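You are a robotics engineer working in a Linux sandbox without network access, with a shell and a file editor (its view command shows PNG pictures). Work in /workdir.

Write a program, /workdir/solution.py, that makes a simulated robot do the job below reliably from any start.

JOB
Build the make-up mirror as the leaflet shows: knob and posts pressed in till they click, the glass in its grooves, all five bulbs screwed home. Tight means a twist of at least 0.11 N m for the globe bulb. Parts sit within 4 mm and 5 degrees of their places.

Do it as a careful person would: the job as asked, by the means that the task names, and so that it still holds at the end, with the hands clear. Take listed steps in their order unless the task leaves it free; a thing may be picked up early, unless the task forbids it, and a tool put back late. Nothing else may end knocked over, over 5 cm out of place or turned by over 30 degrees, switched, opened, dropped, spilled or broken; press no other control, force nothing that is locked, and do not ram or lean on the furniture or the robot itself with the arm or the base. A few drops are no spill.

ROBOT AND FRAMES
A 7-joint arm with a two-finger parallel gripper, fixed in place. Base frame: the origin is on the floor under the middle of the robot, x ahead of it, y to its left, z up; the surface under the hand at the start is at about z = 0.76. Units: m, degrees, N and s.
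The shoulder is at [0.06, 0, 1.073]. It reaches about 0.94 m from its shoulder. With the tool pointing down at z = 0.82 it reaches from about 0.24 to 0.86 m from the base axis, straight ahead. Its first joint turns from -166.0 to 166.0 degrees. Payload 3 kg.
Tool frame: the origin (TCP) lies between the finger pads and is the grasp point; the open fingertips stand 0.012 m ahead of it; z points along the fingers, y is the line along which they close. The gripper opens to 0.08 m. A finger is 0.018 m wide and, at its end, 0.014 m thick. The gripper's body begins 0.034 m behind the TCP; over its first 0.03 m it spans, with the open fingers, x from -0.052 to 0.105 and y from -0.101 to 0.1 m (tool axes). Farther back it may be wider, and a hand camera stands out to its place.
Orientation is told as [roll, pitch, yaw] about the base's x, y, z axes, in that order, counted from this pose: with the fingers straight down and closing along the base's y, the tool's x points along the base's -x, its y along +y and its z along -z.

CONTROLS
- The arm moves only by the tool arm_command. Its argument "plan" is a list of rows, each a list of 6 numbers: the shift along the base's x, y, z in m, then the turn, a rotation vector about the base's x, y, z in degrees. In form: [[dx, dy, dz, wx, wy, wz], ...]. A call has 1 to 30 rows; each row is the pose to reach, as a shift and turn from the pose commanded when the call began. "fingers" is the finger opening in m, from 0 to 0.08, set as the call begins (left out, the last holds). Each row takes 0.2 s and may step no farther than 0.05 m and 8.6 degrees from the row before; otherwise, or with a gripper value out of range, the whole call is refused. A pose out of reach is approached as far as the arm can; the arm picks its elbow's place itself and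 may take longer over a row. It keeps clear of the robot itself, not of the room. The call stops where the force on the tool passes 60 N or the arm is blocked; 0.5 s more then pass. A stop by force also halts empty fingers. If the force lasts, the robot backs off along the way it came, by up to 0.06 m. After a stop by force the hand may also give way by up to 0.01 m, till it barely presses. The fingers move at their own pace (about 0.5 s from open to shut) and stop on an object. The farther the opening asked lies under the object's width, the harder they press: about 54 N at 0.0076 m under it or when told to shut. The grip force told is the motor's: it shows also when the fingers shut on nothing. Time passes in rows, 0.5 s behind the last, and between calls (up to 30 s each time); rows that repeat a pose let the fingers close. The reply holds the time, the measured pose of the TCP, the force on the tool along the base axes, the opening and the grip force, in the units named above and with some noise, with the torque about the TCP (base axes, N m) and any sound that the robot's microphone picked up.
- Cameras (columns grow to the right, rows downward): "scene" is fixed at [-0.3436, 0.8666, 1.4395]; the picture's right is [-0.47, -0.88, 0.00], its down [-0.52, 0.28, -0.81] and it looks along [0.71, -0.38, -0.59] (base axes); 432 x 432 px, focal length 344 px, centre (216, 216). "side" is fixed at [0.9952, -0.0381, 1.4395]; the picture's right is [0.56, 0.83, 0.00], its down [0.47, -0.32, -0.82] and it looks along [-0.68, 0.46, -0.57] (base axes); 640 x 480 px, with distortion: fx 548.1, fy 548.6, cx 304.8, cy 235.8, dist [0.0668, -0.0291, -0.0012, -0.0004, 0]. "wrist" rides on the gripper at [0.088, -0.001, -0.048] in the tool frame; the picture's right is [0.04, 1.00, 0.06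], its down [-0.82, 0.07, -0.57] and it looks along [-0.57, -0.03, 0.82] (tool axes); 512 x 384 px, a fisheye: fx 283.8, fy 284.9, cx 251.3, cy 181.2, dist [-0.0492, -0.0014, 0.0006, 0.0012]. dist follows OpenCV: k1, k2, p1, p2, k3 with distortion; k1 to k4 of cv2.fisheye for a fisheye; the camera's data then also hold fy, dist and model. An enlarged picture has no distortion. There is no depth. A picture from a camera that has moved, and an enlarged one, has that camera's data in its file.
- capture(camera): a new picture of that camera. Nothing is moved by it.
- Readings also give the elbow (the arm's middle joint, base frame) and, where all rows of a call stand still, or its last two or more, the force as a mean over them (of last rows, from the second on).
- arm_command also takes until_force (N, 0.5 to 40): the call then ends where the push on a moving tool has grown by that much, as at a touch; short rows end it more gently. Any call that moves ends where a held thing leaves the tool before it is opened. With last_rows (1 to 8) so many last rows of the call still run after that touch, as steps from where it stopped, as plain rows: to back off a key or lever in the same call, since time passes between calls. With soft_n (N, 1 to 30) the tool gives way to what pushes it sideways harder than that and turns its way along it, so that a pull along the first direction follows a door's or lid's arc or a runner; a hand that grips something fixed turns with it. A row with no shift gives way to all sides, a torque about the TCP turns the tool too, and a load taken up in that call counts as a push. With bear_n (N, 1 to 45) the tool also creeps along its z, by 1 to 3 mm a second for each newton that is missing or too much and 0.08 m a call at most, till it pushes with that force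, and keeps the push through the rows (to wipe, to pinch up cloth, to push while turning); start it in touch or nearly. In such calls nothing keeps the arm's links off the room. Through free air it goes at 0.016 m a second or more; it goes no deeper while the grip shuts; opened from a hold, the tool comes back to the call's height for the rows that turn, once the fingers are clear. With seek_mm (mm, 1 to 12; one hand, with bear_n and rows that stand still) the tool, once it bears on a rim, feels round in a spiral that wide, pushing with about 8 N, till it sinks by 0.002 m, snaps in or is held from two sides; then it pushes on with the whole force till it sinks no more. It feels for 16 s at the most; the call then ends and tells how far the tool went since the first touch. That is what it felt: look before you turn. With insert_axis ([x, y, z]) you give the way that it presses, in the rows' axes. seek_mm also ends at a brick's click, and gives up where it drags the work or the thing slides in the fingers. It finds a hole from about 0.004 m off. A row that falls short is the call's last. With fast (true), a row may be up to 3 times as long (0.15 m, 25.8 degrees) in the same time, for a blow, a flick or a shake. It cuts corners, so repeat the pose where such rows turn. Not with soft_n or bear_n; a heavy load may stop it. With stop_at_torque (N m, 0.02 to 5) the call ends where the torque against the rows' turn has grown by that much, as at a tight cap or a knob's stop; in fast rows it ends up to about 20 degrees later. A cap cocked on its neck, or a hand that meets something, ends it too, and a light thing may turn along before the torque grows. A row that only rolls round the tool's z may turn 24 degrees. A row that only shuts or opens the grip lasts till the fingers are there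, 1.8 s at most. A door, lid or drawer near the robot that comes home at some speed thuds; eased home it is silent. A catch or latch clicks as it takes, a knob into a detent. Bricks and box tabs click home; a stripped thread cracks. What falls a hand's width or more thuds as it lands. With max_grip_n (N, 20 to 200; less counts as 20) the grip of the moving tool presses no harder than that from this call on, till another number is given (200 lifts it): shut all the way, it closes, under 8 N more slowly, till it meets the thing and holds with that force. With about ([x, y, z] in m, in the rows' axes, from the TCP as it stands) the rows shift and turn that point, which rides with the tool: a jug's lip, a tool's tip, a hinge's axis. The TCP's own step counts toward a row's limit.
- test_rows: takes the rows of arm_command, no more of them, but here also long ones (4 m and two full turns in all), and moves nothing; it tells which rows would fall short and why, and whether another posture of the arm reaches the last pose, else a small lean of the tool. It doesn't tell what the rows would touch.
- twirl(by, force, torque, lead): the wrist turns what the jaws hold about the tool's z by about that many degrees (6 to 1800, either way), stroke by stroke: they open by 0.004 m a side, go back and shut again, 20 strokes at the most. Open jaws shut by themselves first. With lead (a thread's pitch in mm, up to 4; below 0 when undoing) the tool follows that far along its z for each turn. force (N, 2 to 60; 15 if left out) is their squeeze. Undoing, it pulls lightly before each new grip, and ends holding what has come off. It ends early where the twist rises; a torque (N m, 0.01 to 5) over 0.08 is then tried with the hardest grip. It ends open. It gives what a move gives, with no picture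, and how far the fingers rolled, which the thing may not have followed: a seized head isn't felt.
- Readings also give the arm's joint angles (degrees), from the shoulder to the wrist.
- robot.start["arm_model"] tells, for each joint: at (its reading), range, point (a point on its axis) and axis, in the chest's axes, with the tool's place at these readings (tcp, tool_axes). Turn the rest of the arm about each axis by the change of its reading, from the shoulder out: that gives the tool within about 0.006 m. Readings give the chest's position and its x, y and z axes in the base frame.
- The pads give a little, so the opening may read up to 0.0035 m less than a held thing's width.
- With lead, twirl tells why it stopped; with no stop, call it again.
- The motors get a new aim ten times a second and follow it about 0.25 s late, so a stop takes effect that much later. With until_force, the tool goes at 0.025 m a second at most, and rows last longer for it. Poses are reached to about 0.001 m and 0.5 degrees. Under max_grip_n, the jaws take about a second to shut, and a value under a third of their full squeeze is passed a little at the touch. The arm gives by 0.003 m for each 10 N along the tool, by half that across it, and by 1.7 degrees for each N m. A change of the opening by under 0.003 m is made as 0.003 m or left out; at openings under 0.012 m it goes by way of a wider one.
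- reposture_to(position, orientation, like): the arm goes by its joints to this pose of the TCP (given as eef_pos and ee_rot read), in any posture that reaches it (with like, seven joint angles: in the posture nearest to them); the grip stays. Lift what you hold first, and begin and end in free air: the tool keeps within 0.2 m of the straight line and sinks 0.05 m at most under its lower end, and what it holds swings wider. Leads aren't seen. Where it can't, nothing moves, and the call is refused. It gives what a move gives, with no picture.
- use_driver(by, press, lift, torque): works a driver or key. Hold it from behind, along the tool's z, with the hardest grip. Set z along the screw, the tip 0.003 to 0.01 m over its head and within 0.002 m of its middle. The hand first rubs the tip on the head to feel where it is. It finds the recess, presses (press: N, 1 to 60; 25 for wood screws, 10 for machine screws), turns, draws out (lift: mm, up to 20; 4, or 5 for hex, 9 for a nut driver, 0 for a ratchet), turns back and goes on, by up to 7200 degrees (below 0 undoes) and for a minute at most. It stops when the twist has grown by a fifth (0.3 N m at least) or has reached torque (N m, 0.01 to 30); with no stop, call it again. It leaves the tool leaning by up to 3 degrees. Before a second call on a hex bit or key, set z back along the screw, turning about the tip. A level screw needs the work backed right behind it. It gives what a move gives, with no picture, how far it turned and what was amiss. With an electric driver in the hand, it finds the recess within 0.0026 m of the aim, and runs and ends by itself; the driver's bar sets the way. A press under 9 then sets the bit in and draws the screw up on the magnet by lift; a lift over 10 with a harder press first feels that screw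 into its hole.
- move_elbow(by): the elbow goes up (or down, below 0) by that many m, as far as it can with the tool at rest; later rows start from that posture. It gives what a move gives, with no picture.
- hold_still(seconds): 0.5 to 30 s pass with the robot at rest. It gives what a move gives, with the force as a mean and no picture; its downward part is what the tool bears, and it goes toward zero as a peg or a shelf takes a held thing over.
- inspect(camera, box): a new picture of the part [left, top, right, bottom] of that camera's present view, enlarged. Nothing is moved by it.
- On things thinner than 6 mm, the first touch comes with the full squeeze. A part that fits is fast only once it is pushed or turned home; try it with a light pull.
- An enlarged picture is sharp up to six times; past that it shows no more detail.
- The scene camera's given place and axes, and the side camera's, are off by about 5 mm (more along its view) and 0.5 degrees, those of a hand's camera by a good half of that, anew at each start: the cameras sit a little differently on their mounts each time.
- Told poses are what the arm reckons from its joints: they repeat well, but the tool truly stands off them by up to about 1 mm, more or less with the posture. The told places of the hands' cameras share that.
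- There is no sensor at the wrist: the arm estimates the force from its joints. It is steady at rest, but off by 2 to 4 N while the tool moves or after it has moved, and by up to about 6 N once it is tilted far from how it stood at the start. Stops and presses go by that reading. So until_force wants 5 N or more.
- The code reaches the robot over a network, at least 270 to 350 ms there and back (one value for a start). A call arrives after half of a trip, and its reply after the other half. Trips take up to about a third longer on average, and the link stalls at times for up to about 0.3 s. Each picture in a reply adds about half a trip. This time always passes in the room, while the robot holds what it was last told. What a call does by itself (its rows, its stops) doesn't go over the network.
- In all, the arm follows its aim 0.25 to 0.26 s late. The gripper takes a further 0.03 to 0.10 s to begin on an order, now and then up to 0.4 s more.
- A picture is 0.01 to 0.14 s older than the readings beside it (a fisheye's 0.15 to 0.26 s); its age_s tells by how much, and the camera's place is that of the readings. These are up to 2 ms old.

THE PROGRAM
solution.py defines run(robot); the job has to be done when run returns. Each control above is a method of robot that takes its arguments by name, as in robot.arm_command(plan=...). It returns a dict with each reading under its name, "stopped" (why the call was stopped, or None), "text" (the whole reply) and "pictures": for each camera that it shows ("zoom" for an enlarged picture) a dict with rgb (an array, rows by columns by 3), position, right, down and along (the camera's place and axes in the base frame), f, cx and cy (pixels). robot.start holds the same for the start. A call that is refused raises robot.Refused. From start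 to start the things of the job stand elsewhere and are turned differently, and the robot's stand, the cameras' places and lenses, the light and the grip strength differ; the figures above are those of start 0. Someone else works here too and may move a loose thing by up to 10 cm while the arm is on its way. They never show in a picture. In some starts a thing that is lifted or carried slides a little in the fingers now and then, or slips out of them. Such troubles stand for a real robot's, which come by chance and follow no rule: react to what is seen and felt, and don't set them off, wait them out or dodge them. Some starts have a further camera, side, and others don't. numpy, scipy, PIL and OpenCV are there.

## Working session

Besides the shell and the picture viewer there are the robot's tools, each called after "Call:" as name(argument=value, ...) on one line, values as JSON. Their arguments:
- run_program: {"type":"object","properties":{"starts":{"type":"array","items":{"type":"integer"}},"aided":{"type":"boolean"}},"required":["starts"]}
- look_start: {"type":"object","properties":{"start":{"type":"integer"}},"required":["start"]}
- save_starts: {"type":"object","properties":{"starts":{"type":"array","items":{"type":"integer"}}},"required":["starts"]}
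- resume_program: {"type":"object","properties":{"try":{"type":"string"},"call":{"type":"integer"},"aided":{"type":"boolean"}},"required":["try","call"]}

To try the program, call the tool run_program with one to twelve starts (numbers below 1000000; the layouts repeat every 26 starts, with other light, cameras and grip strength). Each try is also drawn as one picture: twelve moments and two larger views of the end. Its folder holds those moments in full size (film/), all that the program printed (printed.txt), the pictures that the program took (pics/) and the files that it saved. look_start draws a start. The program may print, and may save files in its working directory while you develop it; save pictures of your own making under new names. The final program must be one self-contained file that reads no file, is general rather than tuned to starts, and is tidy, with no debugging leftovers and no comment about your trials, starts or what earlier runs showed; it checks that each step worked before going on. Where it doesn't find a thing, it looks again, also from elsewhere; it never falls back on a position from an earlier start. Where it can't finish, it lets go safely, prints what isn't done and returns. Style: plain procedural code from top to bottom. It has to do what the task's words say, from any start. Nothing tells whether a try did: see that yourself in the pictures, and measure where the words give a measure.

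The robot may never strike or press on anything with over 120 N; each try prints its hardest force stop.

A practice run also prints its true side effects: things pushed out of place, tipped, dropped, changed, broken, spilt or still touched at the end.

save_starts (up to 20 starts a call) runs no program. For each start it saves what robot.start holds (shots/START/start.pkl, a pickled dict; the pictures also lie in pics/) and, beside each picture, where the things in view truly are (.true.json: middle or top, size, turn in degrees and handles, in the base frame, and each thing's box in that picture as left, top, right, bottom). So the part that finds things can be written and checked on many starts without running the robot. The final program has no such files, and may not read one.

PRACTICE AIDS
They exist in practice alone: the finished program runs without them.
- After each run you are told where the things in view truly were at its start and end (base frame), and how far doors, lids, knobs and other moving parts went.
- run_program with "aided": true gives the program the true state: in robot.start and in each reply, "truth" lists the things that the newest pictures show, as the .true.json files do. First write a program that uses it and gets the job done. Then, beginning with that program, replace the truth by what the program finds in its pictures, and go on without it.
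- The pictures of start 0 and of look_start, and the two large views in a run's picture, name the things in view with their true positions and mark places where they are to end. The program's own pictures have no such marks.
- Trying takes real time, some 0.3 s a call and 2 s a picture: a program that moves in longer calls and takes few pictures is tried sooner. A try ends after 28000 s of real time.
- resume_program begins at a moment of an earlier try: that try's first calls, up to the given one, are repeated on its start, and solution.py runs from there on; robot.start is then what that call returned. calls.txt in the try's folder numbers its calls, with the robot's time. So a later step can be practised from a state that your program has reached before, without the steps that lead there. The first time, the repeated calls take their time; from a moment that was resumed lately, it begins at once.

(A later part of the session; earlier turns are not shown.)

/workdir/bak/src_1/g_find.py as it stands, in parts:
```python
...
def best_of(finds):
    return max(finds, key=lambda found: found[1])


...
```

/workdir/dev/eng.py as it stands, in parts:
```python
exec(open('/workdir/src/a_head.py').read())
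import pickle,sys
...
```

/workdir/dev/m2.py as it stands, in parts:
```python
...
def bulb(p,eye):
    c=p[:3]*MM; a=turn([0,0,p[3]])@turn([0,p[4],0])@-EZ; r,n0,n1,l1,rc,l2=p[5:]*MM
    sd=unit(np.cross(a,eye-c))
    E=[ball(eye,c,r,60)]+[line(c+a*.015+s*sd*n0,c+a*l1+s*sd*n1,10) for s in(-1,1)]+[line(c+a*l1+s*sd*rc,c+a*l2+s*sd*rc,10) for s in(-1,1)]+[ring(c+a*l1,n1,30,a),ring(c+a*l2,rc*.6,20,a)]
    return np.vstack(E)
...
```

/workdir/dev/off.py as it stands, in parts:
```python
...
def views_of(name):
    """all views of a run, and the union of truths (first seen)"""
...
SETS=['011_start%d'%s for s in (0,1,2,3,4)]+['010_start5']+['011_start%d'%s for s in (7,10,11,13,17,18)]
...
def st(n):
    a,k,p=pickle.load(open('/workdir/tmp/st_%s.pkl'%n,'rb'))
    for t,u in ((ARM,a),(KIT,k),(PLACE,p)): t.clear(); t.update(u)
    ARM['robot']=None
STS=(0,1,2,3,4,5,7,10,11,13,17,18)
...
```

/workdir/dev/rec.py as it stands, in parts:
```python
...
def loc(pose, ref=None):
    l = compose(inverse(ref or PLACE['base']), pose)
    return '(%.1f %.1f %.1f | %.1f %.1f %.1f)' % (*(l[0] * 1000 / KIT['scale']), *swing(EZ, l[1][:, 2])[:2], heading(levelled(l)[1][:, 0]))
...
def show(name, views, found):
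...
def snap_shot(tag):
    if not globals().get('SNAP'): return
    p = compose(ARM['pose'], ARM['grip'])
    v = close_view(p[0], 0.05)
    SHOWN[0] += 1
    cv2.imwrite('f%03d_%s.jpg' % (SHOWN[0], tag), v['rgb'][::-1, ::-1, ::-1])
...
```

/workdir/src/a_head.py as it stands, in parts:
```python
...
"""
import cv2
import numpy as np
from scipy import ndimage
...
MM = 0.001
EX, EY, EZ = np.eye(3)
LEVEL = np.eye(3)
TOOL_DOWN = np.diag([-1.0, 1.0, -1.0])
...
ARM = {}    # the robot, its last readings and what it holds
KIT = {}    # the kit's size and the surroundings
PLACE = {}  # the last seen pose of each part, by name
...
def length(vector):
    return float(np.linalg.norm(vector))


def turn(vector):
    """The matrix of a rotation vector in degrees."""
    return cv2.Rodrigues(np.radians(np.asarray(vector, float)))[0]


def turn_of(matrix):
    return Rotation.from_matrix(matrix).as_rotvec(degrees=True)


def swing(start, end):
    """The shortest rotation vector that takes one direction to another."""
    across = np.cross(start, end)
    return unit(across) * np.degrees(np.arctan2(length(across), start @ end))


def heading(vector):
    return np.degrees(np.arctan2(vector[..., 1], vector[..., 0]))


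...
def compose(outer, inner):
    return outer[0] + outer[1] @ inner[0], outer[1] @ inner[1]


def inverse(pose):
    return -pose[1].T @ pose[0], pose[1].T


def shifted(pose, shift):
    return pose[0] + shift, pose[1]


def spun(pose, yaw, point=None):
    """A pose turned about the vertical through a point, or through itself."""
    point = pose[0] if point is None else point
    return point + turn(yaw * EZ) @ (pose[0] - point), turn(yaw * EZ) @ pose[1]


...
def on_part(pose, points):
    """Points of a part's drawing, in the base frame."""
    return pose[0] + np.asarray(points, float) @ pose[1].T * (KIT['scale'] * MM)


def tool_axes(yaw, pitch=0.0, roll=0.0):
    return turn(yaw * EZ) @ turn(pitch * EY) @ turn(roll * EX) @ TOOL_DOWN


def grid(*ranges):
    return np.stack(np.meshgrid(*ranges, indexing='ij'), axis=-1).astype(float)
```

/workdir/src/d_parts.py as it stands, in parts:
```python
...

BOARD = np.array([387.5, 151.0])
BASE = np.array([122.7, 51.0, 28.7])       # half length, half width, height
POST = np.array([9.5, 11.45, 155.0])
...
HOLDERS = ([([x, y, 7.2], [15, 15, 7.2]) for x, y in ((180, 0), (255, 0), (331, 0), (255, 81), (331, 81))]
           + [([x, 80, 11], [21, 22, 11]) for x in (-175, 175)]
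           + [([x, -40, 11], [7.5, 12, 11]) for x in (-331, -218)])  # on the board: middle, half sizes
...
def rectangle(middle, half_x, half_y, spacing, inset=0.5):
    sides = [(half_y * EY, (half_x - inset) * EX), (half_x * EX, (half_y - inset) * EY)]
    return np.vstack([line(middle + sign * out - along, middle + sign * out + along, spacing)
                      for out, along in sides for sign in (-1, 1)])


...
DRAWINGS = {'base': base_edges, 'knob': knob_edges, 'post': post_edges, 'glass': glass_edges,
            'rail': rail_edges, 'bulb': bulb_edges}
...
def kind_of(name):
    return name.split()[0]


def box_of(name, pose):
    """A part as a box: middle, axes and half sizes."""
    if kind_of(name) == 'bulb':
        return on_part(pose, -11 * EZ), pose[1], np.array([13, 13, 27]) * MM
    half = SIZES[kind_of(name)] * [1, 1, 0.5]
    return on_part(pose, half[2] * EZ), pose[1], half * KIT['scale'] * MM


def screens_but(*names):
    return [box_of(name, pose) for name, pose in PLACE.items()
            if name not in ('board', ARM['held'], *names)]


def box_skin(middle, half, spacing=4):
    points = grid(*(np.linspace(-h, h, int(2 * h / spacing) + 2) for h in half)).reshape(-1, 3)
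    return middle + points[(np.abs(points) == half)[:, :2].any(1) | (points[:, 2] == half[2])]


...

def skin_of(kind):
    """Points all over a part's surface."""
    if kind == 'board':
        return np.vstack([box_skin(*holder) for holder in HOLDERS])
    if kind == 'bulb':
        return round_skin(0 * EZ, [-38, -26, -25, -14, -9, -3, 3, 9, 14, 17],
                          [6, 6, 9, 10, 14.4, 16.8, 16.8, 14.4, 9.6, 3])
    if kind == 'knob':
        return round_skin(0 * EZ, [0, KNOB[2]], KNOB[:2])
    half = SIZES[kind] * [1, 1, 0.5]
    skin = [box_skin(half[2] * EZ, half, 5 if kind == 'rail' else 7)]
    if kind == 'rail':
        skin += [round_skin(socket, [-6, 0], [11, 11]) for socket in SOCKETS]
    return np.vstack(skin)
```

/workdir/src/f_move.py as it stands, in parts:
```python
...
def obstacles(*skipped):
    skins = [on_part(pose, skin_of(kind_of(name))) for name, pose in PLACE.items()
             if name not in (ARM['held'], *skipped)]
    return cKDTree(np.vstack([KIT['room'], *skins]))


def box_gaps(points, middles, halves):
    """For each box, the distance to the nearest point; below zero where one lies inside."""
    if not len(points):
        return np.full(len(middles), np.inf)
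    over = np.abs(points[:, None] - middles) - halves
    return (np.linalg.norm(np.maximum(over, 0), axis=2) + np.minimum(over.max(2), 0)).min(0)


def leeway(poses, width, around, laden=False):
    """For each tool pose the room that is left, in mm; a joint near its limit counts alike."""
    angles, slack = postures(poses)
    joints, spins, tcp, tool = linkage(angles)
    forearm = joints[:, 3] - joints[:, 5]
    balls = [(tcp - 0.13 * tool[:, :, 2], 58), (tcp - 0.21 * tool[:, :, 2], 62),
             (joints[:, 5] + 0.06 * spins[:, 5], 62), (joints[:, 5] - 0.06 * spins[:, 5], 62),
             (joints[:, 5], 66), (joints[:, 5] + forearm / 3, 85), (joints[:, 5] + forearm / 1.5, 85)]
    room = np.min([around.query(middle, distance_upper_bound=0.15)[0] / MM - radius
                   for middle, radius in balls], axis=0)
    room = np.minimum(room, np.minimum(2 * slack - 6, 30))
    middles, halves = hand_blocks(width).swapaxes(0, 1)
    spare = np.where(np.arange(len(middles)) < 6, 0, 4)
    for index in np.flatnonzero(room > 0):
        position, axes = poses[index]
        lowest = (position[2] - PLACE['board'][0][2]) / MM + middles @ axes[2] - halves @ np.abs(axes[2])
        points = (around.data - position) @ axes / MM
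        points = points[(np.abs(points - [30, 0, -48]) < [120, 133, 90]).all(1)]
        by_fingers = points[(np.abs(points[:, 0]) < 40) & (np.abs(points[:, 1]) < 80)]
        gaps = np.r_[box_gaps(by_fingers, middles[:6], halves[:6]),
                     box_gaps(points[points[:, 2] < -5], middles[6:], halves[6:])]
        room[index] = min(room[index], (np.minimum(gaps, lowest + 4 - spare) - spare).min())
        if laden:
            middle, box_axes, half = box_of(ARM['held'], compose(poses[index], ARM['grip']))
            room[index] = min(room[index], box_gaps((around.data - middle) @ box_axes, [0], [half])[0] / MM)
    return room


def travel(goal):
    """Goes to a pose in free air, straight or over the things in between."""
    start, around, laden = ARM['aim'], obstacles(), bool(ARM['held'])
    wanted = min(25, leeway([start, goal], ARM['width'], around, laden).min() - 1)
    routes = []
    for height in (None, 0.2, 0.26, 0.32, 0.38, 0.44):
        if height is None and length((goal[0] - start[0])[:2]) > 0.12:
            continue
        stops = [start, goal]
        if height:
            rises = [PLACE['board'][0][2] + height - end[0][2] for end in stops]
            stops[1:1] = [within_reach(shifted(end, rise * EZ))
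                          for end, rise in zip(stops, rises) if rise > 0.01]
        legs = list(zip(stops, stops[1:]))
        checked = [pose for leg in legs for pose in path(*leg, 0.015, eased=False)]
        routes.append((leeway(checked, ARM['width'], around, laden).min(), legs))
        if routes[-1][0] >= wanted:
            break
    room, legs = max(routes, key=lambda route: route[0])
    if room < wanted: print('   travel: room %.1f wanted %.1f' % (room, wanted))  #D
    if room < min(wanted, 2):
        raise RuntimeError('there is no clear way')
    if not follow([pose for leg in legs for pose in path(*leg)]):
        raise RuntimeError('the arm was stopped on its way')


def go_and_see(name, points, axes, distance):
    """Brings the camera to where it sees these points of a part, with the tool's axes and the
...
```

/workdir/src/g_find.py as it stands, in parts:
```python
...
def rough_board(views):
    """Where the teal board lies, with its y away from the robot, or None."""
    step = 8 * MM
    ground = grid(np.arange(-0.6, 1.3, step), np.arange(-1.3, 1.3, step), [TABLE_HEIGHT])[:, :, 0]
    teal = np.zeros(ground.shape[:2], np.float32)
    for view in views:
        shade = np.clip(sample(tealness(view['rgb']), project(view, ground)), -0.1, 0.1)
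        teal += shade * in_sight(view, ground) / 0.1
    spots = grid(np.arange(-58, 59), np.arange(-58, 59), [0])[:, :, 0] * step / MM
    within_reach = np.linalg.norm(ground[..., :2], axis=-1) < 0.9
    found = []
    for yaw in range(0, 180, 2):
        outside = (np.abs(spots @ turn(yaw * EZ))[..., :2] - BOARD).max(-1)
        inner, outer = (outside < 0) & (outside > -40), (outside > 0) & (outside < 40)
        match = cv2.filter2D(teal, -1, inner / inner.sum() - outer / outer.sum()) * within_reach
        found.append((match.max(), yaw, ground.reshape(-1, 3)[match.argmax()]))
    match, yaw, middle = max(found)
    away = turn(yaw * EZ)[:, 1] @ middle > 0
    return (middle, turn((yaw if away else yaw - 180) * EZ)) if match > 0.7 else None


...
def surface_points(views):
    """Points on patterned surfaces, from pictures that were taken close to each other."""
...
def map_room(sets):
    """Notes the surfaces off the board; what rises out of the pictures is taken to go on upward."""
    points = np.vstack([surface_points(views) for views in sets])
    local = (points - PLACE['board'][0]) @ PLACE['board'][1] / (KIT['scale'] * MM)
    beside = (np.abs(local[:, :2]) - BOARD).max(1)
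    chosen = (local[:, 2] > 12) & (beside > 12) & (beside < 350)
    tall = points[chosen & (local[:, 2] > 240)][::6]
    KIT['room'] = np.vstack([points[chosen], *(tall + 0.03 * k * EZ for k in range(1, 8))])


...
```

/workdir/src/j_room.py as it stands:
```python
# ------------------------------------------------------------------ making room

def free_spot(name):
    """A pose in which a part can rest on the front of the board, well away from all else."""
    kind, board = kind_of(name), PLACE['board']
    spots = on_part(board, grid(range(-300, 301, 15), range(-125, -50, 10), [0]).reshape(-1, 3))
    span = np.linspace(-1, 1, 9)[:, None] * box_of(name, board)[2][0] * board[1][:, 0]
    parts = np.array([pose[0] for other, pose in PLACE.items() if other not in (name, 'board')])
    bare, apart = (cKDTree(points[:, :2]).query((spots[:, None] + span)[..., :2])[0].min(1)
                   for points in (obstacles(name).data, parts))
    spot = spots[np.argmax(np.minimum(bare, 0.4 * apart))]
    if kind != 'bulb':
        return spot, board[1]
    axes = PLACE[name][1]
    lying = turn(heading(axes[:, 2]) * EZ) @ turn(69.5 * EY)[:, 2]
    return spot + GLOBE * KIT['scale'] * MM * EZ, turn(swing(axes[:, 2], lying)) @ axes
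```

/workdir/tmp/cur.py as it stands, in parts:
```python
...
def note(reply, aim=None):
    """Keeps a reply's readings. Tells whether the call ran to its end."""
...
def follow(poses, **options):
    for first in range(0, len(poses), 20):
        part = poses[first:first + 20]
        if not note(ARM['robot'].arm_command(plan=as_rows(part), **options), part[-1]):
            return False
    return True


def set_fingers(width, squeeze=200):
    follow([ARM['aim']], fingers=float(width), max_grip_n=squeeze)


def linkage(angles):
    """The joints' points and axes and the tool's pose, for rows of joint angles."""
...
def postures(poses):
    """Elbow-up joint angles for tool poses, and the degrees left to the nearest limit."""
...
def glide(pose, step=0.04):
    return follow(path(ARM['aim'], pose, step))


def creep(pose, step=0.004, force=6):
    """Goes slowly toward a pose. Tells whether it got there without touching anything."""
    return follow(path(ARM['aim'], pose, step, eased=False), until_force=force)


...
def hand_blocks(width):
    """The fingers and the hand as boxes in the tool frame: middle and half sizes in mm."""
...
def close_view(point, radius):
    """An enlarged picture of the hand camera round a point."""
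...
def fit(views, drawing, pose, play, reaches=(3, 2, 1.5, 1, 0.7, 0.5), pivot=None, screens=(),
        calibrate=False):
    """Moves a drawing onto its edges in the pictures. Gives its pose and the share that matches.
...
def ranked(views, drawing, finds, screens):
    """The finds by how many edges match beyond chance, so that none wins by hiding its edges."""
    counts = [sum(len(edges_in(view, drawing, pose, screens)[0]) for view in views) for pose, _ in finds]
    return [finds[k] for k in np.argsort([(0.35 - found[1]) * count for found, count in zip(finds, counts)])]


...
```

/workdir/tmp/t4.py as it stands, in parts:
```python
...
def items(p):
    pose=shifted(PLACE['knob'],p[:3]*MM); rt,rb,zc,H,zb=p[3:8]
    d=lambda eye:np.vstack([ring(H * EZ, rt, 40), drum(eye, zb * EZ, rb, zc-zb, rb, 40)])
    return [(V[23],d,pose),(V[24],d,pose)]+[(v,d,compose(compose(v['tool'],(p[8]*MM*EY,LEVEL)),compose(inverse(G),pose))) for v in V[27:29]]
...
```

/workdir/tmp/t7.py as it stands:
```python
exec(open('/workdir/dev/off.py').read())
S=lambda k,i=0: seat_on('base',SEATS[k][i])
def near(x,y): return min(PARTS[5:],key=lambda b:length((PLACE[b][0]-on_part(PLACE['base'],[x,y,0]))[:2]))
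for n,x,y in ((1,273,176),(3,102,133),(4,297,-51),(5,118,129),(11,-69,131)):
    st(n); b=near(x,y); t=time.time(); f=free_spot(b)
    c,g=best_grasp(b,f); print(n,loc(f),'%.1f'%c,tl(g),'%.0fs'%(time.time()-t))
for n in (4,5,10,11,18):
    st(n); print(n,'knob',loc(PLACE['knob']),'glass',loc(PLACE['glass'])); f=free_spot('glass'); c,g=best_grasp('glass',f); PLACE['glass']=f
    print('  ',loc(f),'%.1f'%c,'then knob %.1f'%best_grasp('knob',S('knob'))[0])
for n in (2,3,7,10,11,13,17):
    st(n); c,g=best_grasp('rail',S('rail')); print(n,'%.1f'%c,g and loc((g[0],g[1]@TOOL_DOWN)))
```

View /workdir/tmp/a.png

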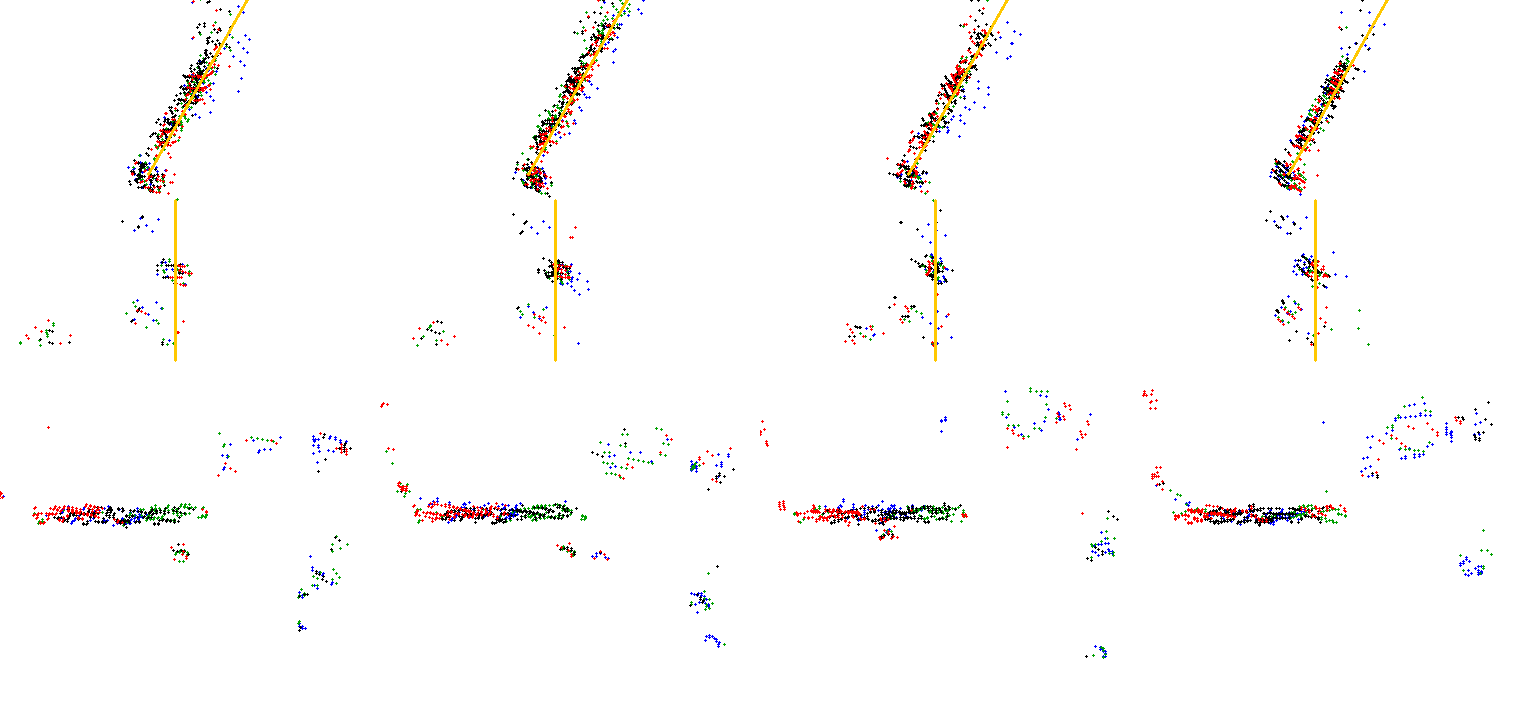

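```bash
cd /workdir && python - <<'E'
p='/workdir/src/g_find.py'; s=open(p).read()
s=s.replace("""    points = np.vstack([surface_points(views) for views in sets])
""","""    points = np.vstack([surface_points(views) for views in sets])
    points = points[cKDTree(points).query(points, 5)[1]].mean(1)
""")
open(p,'w').write(s)

p='/workdir/src/d_parts.py'; s=open(p).read()
s=s.replace("""        return np.vstack([box_skin(*holder) for holder in HOLDERS])""","""        return np.vstack([rectangle(-EZ, *BOARD, 6)[:, :3], *(box_skin(*holder) for holder in HOLDERS)])""")
s=s.replace("def skin_of(kind):","@functools.cache\ndef skin_of(kind):")
open(p,'w').write(s)
p='/workdir/src/a_head.py'; s=open(p).read()
s=s.replace("import cv2\n","import functools\n\nimport cv2\n"); open(p,'w').write(s)

p='/workdir/src/f_move.py'; s=open(p).read()
old=s[s.index("def leeway"):s.index("def travel")]
new='''def beside_board(points):
    """How far points lie outside the board's outline, in mm."""
    local = (points - PLACE['board'][0]) @ PLACE['board'][1] / (KIT['scale'] * MM)
    return (np.abs(local[..., :2]) - BOARD[:2]).max(-1)


def floor_at(point):
    return PLACE['board'][0][2] - BOARD[2] * MM * (beside_board(point) > 0)


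def leeway(poses, widths, around, laden=False):
    """For each tool pose the room that is left, in mm; a joint near its limit counts alike."""
    angles, slack = postures(poses)
    joints, spins, tcp, tool = linkage(angles)
    forearm = joints[:, 3] - joints[:, 5]
    balls = [(tcp - 0.13 * tool[:, :, 2], 58), (tcp - 0.21 * tool[:, :, 2], 62),
             (joints[:, 5] + 0.06 * spins[:, 5], 62), (joints[:, 5] - 0.06 * spins[:, 5], 62),
             (joints[:, 5], 66), (joints[:, 5] + forearm / 3, 85), (joints[:, 5] + forearm / 1.5, 85)]
    room = np.min([around.query(middle, distance_upper_bound=0.15)[0] / MM - radius
                   for middle, radius in balls], axis=0)
    room = np.minimum(room, np.minimum(2 * slack - 6, 30))
    for index in np.flatnonzero(room > 0):
        position, axes = poses[index]
        middles, halves = hand_blocks(np.broadcast_to(widths, len(poses))[index]).swapaxes(0, 1)
        spare = np.where(np.arange(len(middles)) < 6, 0, 4)
        lowest = (position[2] - floor_at(position)) / MM + middles @ axes[2] - halves @ np.abs(axes[2])
        points = (around.data - position) @ axes / MM
        points = points[(np.abs(points - [30, 0, -48]) < [120, 133, 90]).all(1)]
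        by_fingers = points[(np.abs(points[:, 0]) < 40) & (np.abs(points[:, 1]) < 80)]
        gaps = np.r_[box_gaps(by_fingers, middles[:6], halves[:6]),
                     box_gaps(points[points[:, 2] < -5], middles[6:], halves[6:])]
        room[index] = min(room[index], (gaps - spare).min(), 3 * (lowest - 2 * spare - 0.7).min())
        if laden:
            middle, box_axes, half = box_of(ARM['held'], compose(poses[index], ARM['grip']))
            room[index] = min(room[index], box_gaps((around.data - middle) @ box_axes, [0], [half])[0] / MM)
    return room


'''
s=s.replace(old,new); open(p,'w').write(s)

import re
for f in ('d_parts','g_find'):
    p='/workdir/src/%s.py'%f; s=open(p).read()
    s=s.replace("BOARD = np.array([387.5, 151.0])","BOARD = np.array([387.5, 151.0, 6.0])      # half length, half width, height").replace("BASE = np.array([122.7, 51.0, 28.7])       # half length, half width, height","BASE = np.array([122.7, 51.0, 28.7])")
    s=s.replace("*BOARD,","*BOARD[:2],").replace("[..., :2] - BOARD)","[..., :2] - BOARD[:2])")
    s=s.replace("""    local = (points - PLACE['board'][0]) @ PLACE['board'][1] / (KIT['scale'] * MM)
    beside = (np.abs(local[:, :2]) - BOARD).max(1)
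    chosen = (local[:, 2] > 12) & (beside > 12) & (beside < 350)
    tall = points[chosen & (local[:, 2] > 240)][::6]""","""    heights, beside = (points[:, 2] - PLACE['board'][0][2]) / MM, beside_board(points)
    chosen = (heights > 12) & (beside > 12) & (beside < 350)
    tall = points[chosen & (heights > 240)][::3]""")
    open(p,'w').write(s)
E
cat > src/h_hand.py <<'E'
# ------------------------------------------------------------------ measuring parts closely

# For each kind, the middles (x toward the camera) and radii of the pictures that it is measured in.
SPOTS = {'base': [(BASE[2] * EZ, 135)], 'knob': [(9 * EZ, 32)], 'post': [(145 * EZ, 30), (40 * EZ, 50)],
         'glass': [(80 * EZ, 120), ([80, 0, 105], 28), ([85, 0, 10], 28)],
         'rail': [(25 * EZ, 140), ([60, 0, 25], 40)], 'bulb': [(-8 * EZ, 48)]}


def pictures_of(name, pose):
    side = [np.sign((compose(ARM['pose'], ARM['camera'])[0] - pose[0]) @ pose[1][:, 0]), 1, 1]
    return [close_view(on_part(pose, np.multiply(middle, side)), radius * MM)
            for middle, radius in SPOTS[kind_of(name)]]


def refit(name, views, pose, play, pivot=None):
    """Fits a part from several starting poses within its play, and keeps the best."""
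    pivot, screens, drawing = pivot or (pose[0], LEVEL), screens_but(name), DRAWINGS[kind_of(name)]
    nudges = [np.zeros(6)] + [size * step for step in np.diag(play) if step.max() >= 1
                              for size in (-2.2, -0.9, 0.9, 2.2)]
    finds = []
    for nudge in nudges:
        moved = compose(pivot, (nudge[:3] * MM, turn(nudge[3:])))
        start = compose(moved, compose(inverse(pivot), pose))
        found, match = fit(views, drawing, start, play, pivot=moved, screens=screens)
        finds.append((found, match - 0.015 * nudge.any()))
    show(name, views, ranked(views, drawing, finds, screens)[0])  #D
    return ranked(views, drawing, finds, screens)[0]


def locate(name, views):
    """Measures a loose part near where it was last seen; the last picture has to bear it out."""
    kind, screens = kind_of(name), screens_but(name)
    play = {'bulb': [3, 3, 2, 6, 6, 8], 'knob': [3, 3, 0.5, 0, 0, 0],
            'post': [2, 2, 0.5, 0.7, 0.7, 4]}.get(kind, [3, 3, 0.5, 0, 0, 1.5])
    pose = best_of(refit(name, views, spun(PLACE[name], yaw), play)
                   for yaw in ((0, 90) if kind == 'post' else (0,)))[0]
    match = fit(views[-1:], DRAWINGS[kind], pose, [0.5] * 6, (1, 0.7), screens=screens)[1]
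    print('   locate', name, loc(pose), 'change', loc(pose, PLACE[name]), '%.2f' % match)  #D
    if match < 0.35:
        raise RuntimeError(f'the {kind} is not where it was')
    PLACE[name] = pose


def look_in_hand():
    """Measures how the held part sits between the fingers."""
    name, pose = ARM['held'], compose(ARM['pose'], ARM['grip'])
    views = pictures_of(name, pose)
    for view in views:
        view['screens'].pop()
    play = [2, 0.4, 2, 4, 5, 4] if kind_of(name) == 'bulb' else [2, 0.4, 2, 0.5, 2, 0.5]
    found, match = refit(name, views, pose, play, ARM['pose'])
    print('   in hand', name, loc(found, pose), '%.2f' % match, vs_truth(name, found))  #D
    if match < 0.25:
        raise RuntimeError(f'the {kind_of(name)} is not to be seen in the fingers')
    ARM['grip'] = compose(inverse(ARM['pose']), found)


# ------------------------------------------------------------------ choosing grips
# A grasp is a pose of the tool at a part; a grip is the part's pose in the tool's frame.

# For each kind, in mm: how high it is gripped, what the fingers open beyond its width, the
# squeeze in N, how deep it goes into its seat, and the turns after which it is the same.
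HANDLING = {
    'knob': dict(grip=16.0, extra=12, squeeze=200, depth=11.45, twins=range(0, 360, 15)),
    'post': dict(grip=141.0, extra=18, squeeze=200, depth=20.7, twins=(0, 180)),
    'glass': dict(grip=109.0, extra=20, squeeze=200, depth=134.3, twins=(0, 180)),
    'rail': dict(grip=14.5, extra=12, squeeze=200, depth=11.1, twins=(0, 180)),
    'bulb': dict(grip=4.0, extra=10, squeeze=25, depth=7.5, twins=range(0, 360, 15))}


def span_of(name, grip):
    """From where to where a part reaches between the pads."""
    points = on_part(grip, skin_of(kind_of(name)))
    across = points[np.abs(points[:, [0, 2]]).max(1) < 10 * MM, 1]
    return np.array([across.min(initial=0), across.max(initial=0)])


def opening_for(name, grip):
    return min(np.ptp(span_of(name, grip)) + HANDLING[kind_of(name)]['extra'] * MM, 0.08)


def backed(tool, distance):
    return shifted(tool, -distance * tool[1][:, 2])


def bulb_grasps(bulb):
    """Across the globe, best with the cap toward the camera; or else from end to end."""
    grasps = []
    for yaw, pitch, roll in grid(range(0, 360, 10), range(-30, 51, 10), range(-20, 21, 10)).reshape(-1, 3):
        tool = bulb[0], tool_axes(yaw + heading(bulb[1][:, 2]), pitch, roll)
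        cap, cost = -bulb[1][:, 2] @ tool[1], (pitch / 35) ** 2 + (roll / 25) ** 2
        if abs(cap[1]) < 0.62 and cap[2] > -0.75:
            cost += length(swing(cap, turn(15 * EY)[:, 2])) / 25 + 5 * abs(cap[1]) + 5 * (cap[0] < -0.1)
            grasps += [(cost, backed(tool, 3 * MM)), (cost + 1, backed(tool, 7 * MM))]
        elif abs(cap[1]) > 0.93 and cap[2] < 0.33:
            tool = shifted(tool, 10.3 * MM * np.sign(cap[1]) * tool[1][:, 1])
            grasps.append((cost + 8 + 30 * (1 - abs(cap[1])), tool))
    return grasps


def grasps_of(name):
    """The grasps of a part, each with a cost for how awkward it is."""
    kind, part = kind_of(name), PLACE[name]
    if kind == 'bulb':
        return bulb_grasps(part)
    yaws = range(0, 360, {'knob': 15, 'post': 90}.get(kind, 180))
    shifts, grasps = {'glass': [-14], 'rail': [0, -28, 28, -52, 52]}.get(kind, [0]), []
    for yaw, pitch, shift in grid(yaws, range(-80, 81, 5), shifts).reshape(-1, 3):
        point = HANDLING[kind]['grip'] * EZ + shift * turn(yaw * EZ)[:, 0]
        grasps.append((abs(pitch) / 12 + abs(shift) / 30,
                       (on_part(part, point), part[1] @ tool_axes(yaw, pitch))))
    return grasps


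def tightness(tools, widths, around, rise):
    """A cost for how tight it is at these poses, and behind and above them."""
    widths = np.broadcast_to(widths, len(tools))
    room = leeway(tools, widths, around)
    for others in ([backed(tool, 0.02) for tool in tools], [backed(tool, 0.04) for tool in tools],
                   [shifted(tool, rise * EZ) for tool in tools]):
        left = np.flatnonzero(room > 1)
        if len(left):
            room[left] = np.minimum(room[left], leeway([others[k] for k in left], widths[left], around))
    return np.where(room > 1, 14 / np.maximum(room, 1), np.inf)


def best_twin(name, seat, grip, around):
    """Which way round to put a part into its seat, held like that: the cost and its pose."""
    how = HANDLING[kind_of(name)]
    seats = [spun(seat, yaw) for yaw in how['twins']]
    tools = [compose(pose, inverse(grip)) for pose in seats]
    costs = tightness(tools, opening_for(name, grip), around, (how['depth'] + 15) * MM)
    angles, slack = postures(tools)
    costs += np.abs(angles[:, 6] + 10) / 300 + 10 / np.maximum(slack, 1)
    return costs.min(), seats[costs.argmin()]


def best_grasp(name, seat):
    """The grasp that suits both the place where a part lies and its seat: its cost and pose."""
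    grasps = sorted(grasps_of(name), key=lambda grasp: grasp[0])
    around, best, at_seat = obstacles(name), (np.inf, None), {}
    for first in range(0, len(grasps), 60):
        costs, tools = zip(*grasps[first:first + 60])
        if costs[0] + 3 > best[0]:
            break
        grips = [compose(inverse(tool), PLACE[name]) for tool in tools]
        costs = costs + tightness(tools, [opening_for(name, grip) for grip in grips], around, 0.04)
        for index in np.argsort(costs):
            if costs[index] + 0.7 < best[0]:
                hold = first + index
                if kind_of(name) in ('knob', 'bulb'):  # round: only the hand's lean counts
                    hold = tuple(np.round(12 * grips[index][1] @ seat[1][2]))
                if hold not in at_seat:
                    at_seat[hold] = best_twin(name, seat, grips[index], around)[0]
                if costs[index] + at_seat[hold] < best[0]:
                    best = costs[index] + at_seat[hold], tools[index]
    return best


def grasp_for(name, seat):
    cost, grasp = best_grasp(name, seat)
    if grasp is None:
        raise RuntimeError(f'there is no room to grip the {kind_of(name)}')
    print('   grasp', name, '%.1f' % cost, loc((grasp[0], grasp[1] @ TOOL_DOWN)))  #D
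    return grasp


def way_into(seat):
    cost, pose = best_twin(ARM['held'], seat, ARM['grip'], obstacles())
    if cost == np.inf:
        raise RuntimeError(f"there is no room to put the {kind_of(ARM['held'])} down")
    return pose


# ------------------------------------------------------------------ handling

def pick_up(name, seat):
    """Looks at a part twice on the way in, grips it and lifts it."""
    kind = kind_of(name)
    radius = SPOTS[kind][0][1] * MM
    set_fingers(0.08)
    go_and_see(name, on_part(PLACE[name], skin_of(kind)[::17]),
               turn(40 * EZ) @ grasp_for(name, seat)[1], 0.15 + radius)
    views = pictures_of(name, PLACE[name])
    locate(name, views)
    for _ in range(3):
        planned = grasp_for(name, seat)
        grip = compose(inverse(planned), PLACE[name])
        set_fingers(opening_for(name, grip))
        travel(backed(planned, 0.04))
        views.append(close_view(planned[0], min(radius, 0.06)))
        locate(name, views)
        grasp = compose(PLACE[name], inverse(grip))
        if kind == 'bulb':
            turned = length(swing(planned[1] @ grip[1][:, 2], PLACE[name][1][:, 2]))
            grasp = PLACE[name][0] - planned[1] @ grip[0], planned[1]
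        else:
            turned = length(turn_of(grasp[1] @ planned[1].T))
        if length(grasp[0] - planned[0]) < 2 * MM and turned < 6:
            break
    if creep(backed(grasp, 0.025)):
        creep(grasp)
    if length(ARM['pose'][0] - grasp[0]) > 2 * MM:
        raise RuntimeError(f'the fingers met something beside the {kind}')
    set_fingers(0, HANDLING[kind]['squeeze'])
    print('   gripped %.1f of %.1f' % (ARM['width'] * 1000, np.ptp(span_of(name, grip)) * 1000), 'off', (ARM['pose'][0] - grasp[0]) * 1000, ARM['force'])  #D
    if abs(ARM['width'] + MM - np.ptp(span_of(name, grip))) > 3.5 * MM or ARM['width'] < MM:
        raise RuntimeError(f'the fingers missed the {kind}')
    ARM.update(held=name, grip=compose(inverse(ARM['pose']), PLACE[name]), gripped=ARM['width'])
    if not glide(shifted(ARM['aim'], 0.04 * EZ), 0.01):
        raise RuntimeError(f'the {kind} did not come along')


def gap_to(seat):
    return (compose(ARM['pose'], ARM['grip'])[0] - seat[0])[2] / MM


def lower_into(seat):
    """Brings the held part over its seat and lowers it till it touches."""
    kind = kind_of(ARM['held'])
    depth = HANDLING[kind]['depth'] * KIT['scale'] * MM
    seat = way_into(seat)
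    travel(compose(shifted(seat, (depth + 0.015) * EZ), inverse(ARM['grip'])))
    look_in_hand()
    tool = compose(seat, inverse(ARM['grip']))
    glide(shifted(tool, (depth + 0.010) * EZ), 0.01)
    creep(shifted(tool, (depth + 0.003) * EZ))
    miss = (compose(ARM['pose'], ARM['grip'])[0] - seat[0]) * [1, 1, 0]
    snap_shot('hover')  #D
    if not creep(shifted(tool, (depth - 0.005) * EZ - 0.5 * miss), 0.002) and kind != 'bulb':
        print('   on the rim at %.1f' % gap_to(seat))  #D
        note(ARM['robot'].arm_command(plan=[[0] * 6] * 3, bear_n=10, seek_mm=3, insert_axis=[0, 0, -1]))
        print('   sought', loc(compose(ARM['pose'], ARM['grip']), seat))  #D
    # A push on a bulb could lever the rail off its posts.
    creep(shifted(ARM['aim'], -(gap_to(seat) + (0 if kind == 'bulb' else 6)) * MM * EZ))
    print('   lowered', kind, 'miss', miss * 1000, loc(compose(ARM['pose'], ARM['grip']), seat), ARM['force'], ARM['heard'])  #D
    snap_shot('lowered')  #D
    if abs(gap_to(seat)) > 4:
        raise RuntimeError(f'the {kind} did not go all the way down')


def press(limit):
    """Pushes straight down, harder and harder, till a click or till the limit in N."""
    start = ARM['pose']
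    for _ in range(16):
        if 'snap' in ARM['heard'] or ARM['force'][2] > limit:
            break
        drift = (ARM['pose'][0] - start[0]) * [1, 1, 0]
        twist = turn_of(ARM['pose'][1] @ start[1].T)
        follow([(ARM['aim'][0] - 3 * MM * EZ - drift, turn(-twist) @ ARM['aim'][1])] * 3)
        if start[0][2] - ARM['pose'][0][2] > 4 * MM:
            break
    print('   pressed', (ARM['pose'][0] - start[0]) * 1000, ARM['force'], ARM['heard'])  #D
    follow([ARM['pose']] * 2)


def let_go():
    name, ARM['held'] = ARM['held'], None
    PLACE[name] = compose(ARM['pose'], ARM['grip'])
    set_fingers(opening_for(name, ARM['grip']))
    glide(backed(ARM['aim'], 0.045), 0.012)
E
sed -i 's/69.5 \* EY/71 * EY/' src/j_room.py
cat > tmp/t9.py <<'E'
exec(open('/workdir/dev/off.py').read())
for n in STS:
    V,T=views_of([s for s in SETS if s.endswith('start%d'%n)][0]); st(n)
    map_room([V[3*j:3*j+3] for j in range(4)])
    parts = np.vstack([on_part(pose, skin_of(kind_of(name))) for name, pose in PLACE.items()])
    KIT['room'] = KIT['room'][cKDTree(parts).query(KIT['room'])[0] > 18 * MM]
    pickle.dump(({k:v for k,v in ARM.items() if k!='robot'},KIT,PLACE),open('/workdir/tmp/st_%s.pkl'%n,'wb'))
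E
python tmp/t9.py; python tmp/t7.py | head -5
```

```text
1 (-105.0 -133.2 17.0 | 3.8 -70.9 -177.5) inf none 1s
3 (60.1 -102.9 16.9 | 68.0 20.3 -78.3) 8.4  0.0 0.0 -113.4) 0s
4 (-105.0 -133.3 17.0 | -69.8 -13.2 104.5) 14.7  0.0 0.0 20.7) 2s
5 (-134.8 -143.2 17.0 | 21.8 67.6 -15.9) 12.9  -6.5 12.5 163.0) 1s
11 (-150.1 -142.8 16.9 | -25.9 -66.1 158.1) 20.9  9.3 -3.7 68.6) 1sTraceback (most recent call last):
  File "/workdir/tmp/t7.py", line 9, in <module>
    print('  ',loc(f),'%.1f'%c,'then knob %.1f'%best_grasp('knob',S('knob'))[0])
                                                                  ~^^^^^^^^
  File "/workdir/tmp/t7.py", line 2, in <lambda>
    S=lambda k,i=0: seat_on('base',SEATS[k][i])
                    ^^^^^^^
NameError: name 'seat_on' is not defined. Did you mean: 'seat_at'?
```

```bash
cd /workdir; ls; wc -l src/*.py dev/*.py
```

```text
bak
dev
pics
runs
shots
solution.py
src
start0
tmp
   95 src/a_head.py
  107 src/b_arm.py
  111 src/c_cam.py
  178 src/d_parts.py
   87 src/e_fit.py
  102 src/f_move.py
  257 src/g_find.py
  261 src/h_hand.py
   89 src/i_steps.py
   16 src/j_room.py
    9 dev/build.py
   83 dev/eng.py
   48 dev/lib0.py
   23 dev/lst.py
   19 dev/m1.py
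   35 dev/m2.py
   15 dev/mont.py
   86 dev/off.py
   52 dev/rec.py
    7 dev/resume.py
   10 dev/tail.py
 1690 total
```

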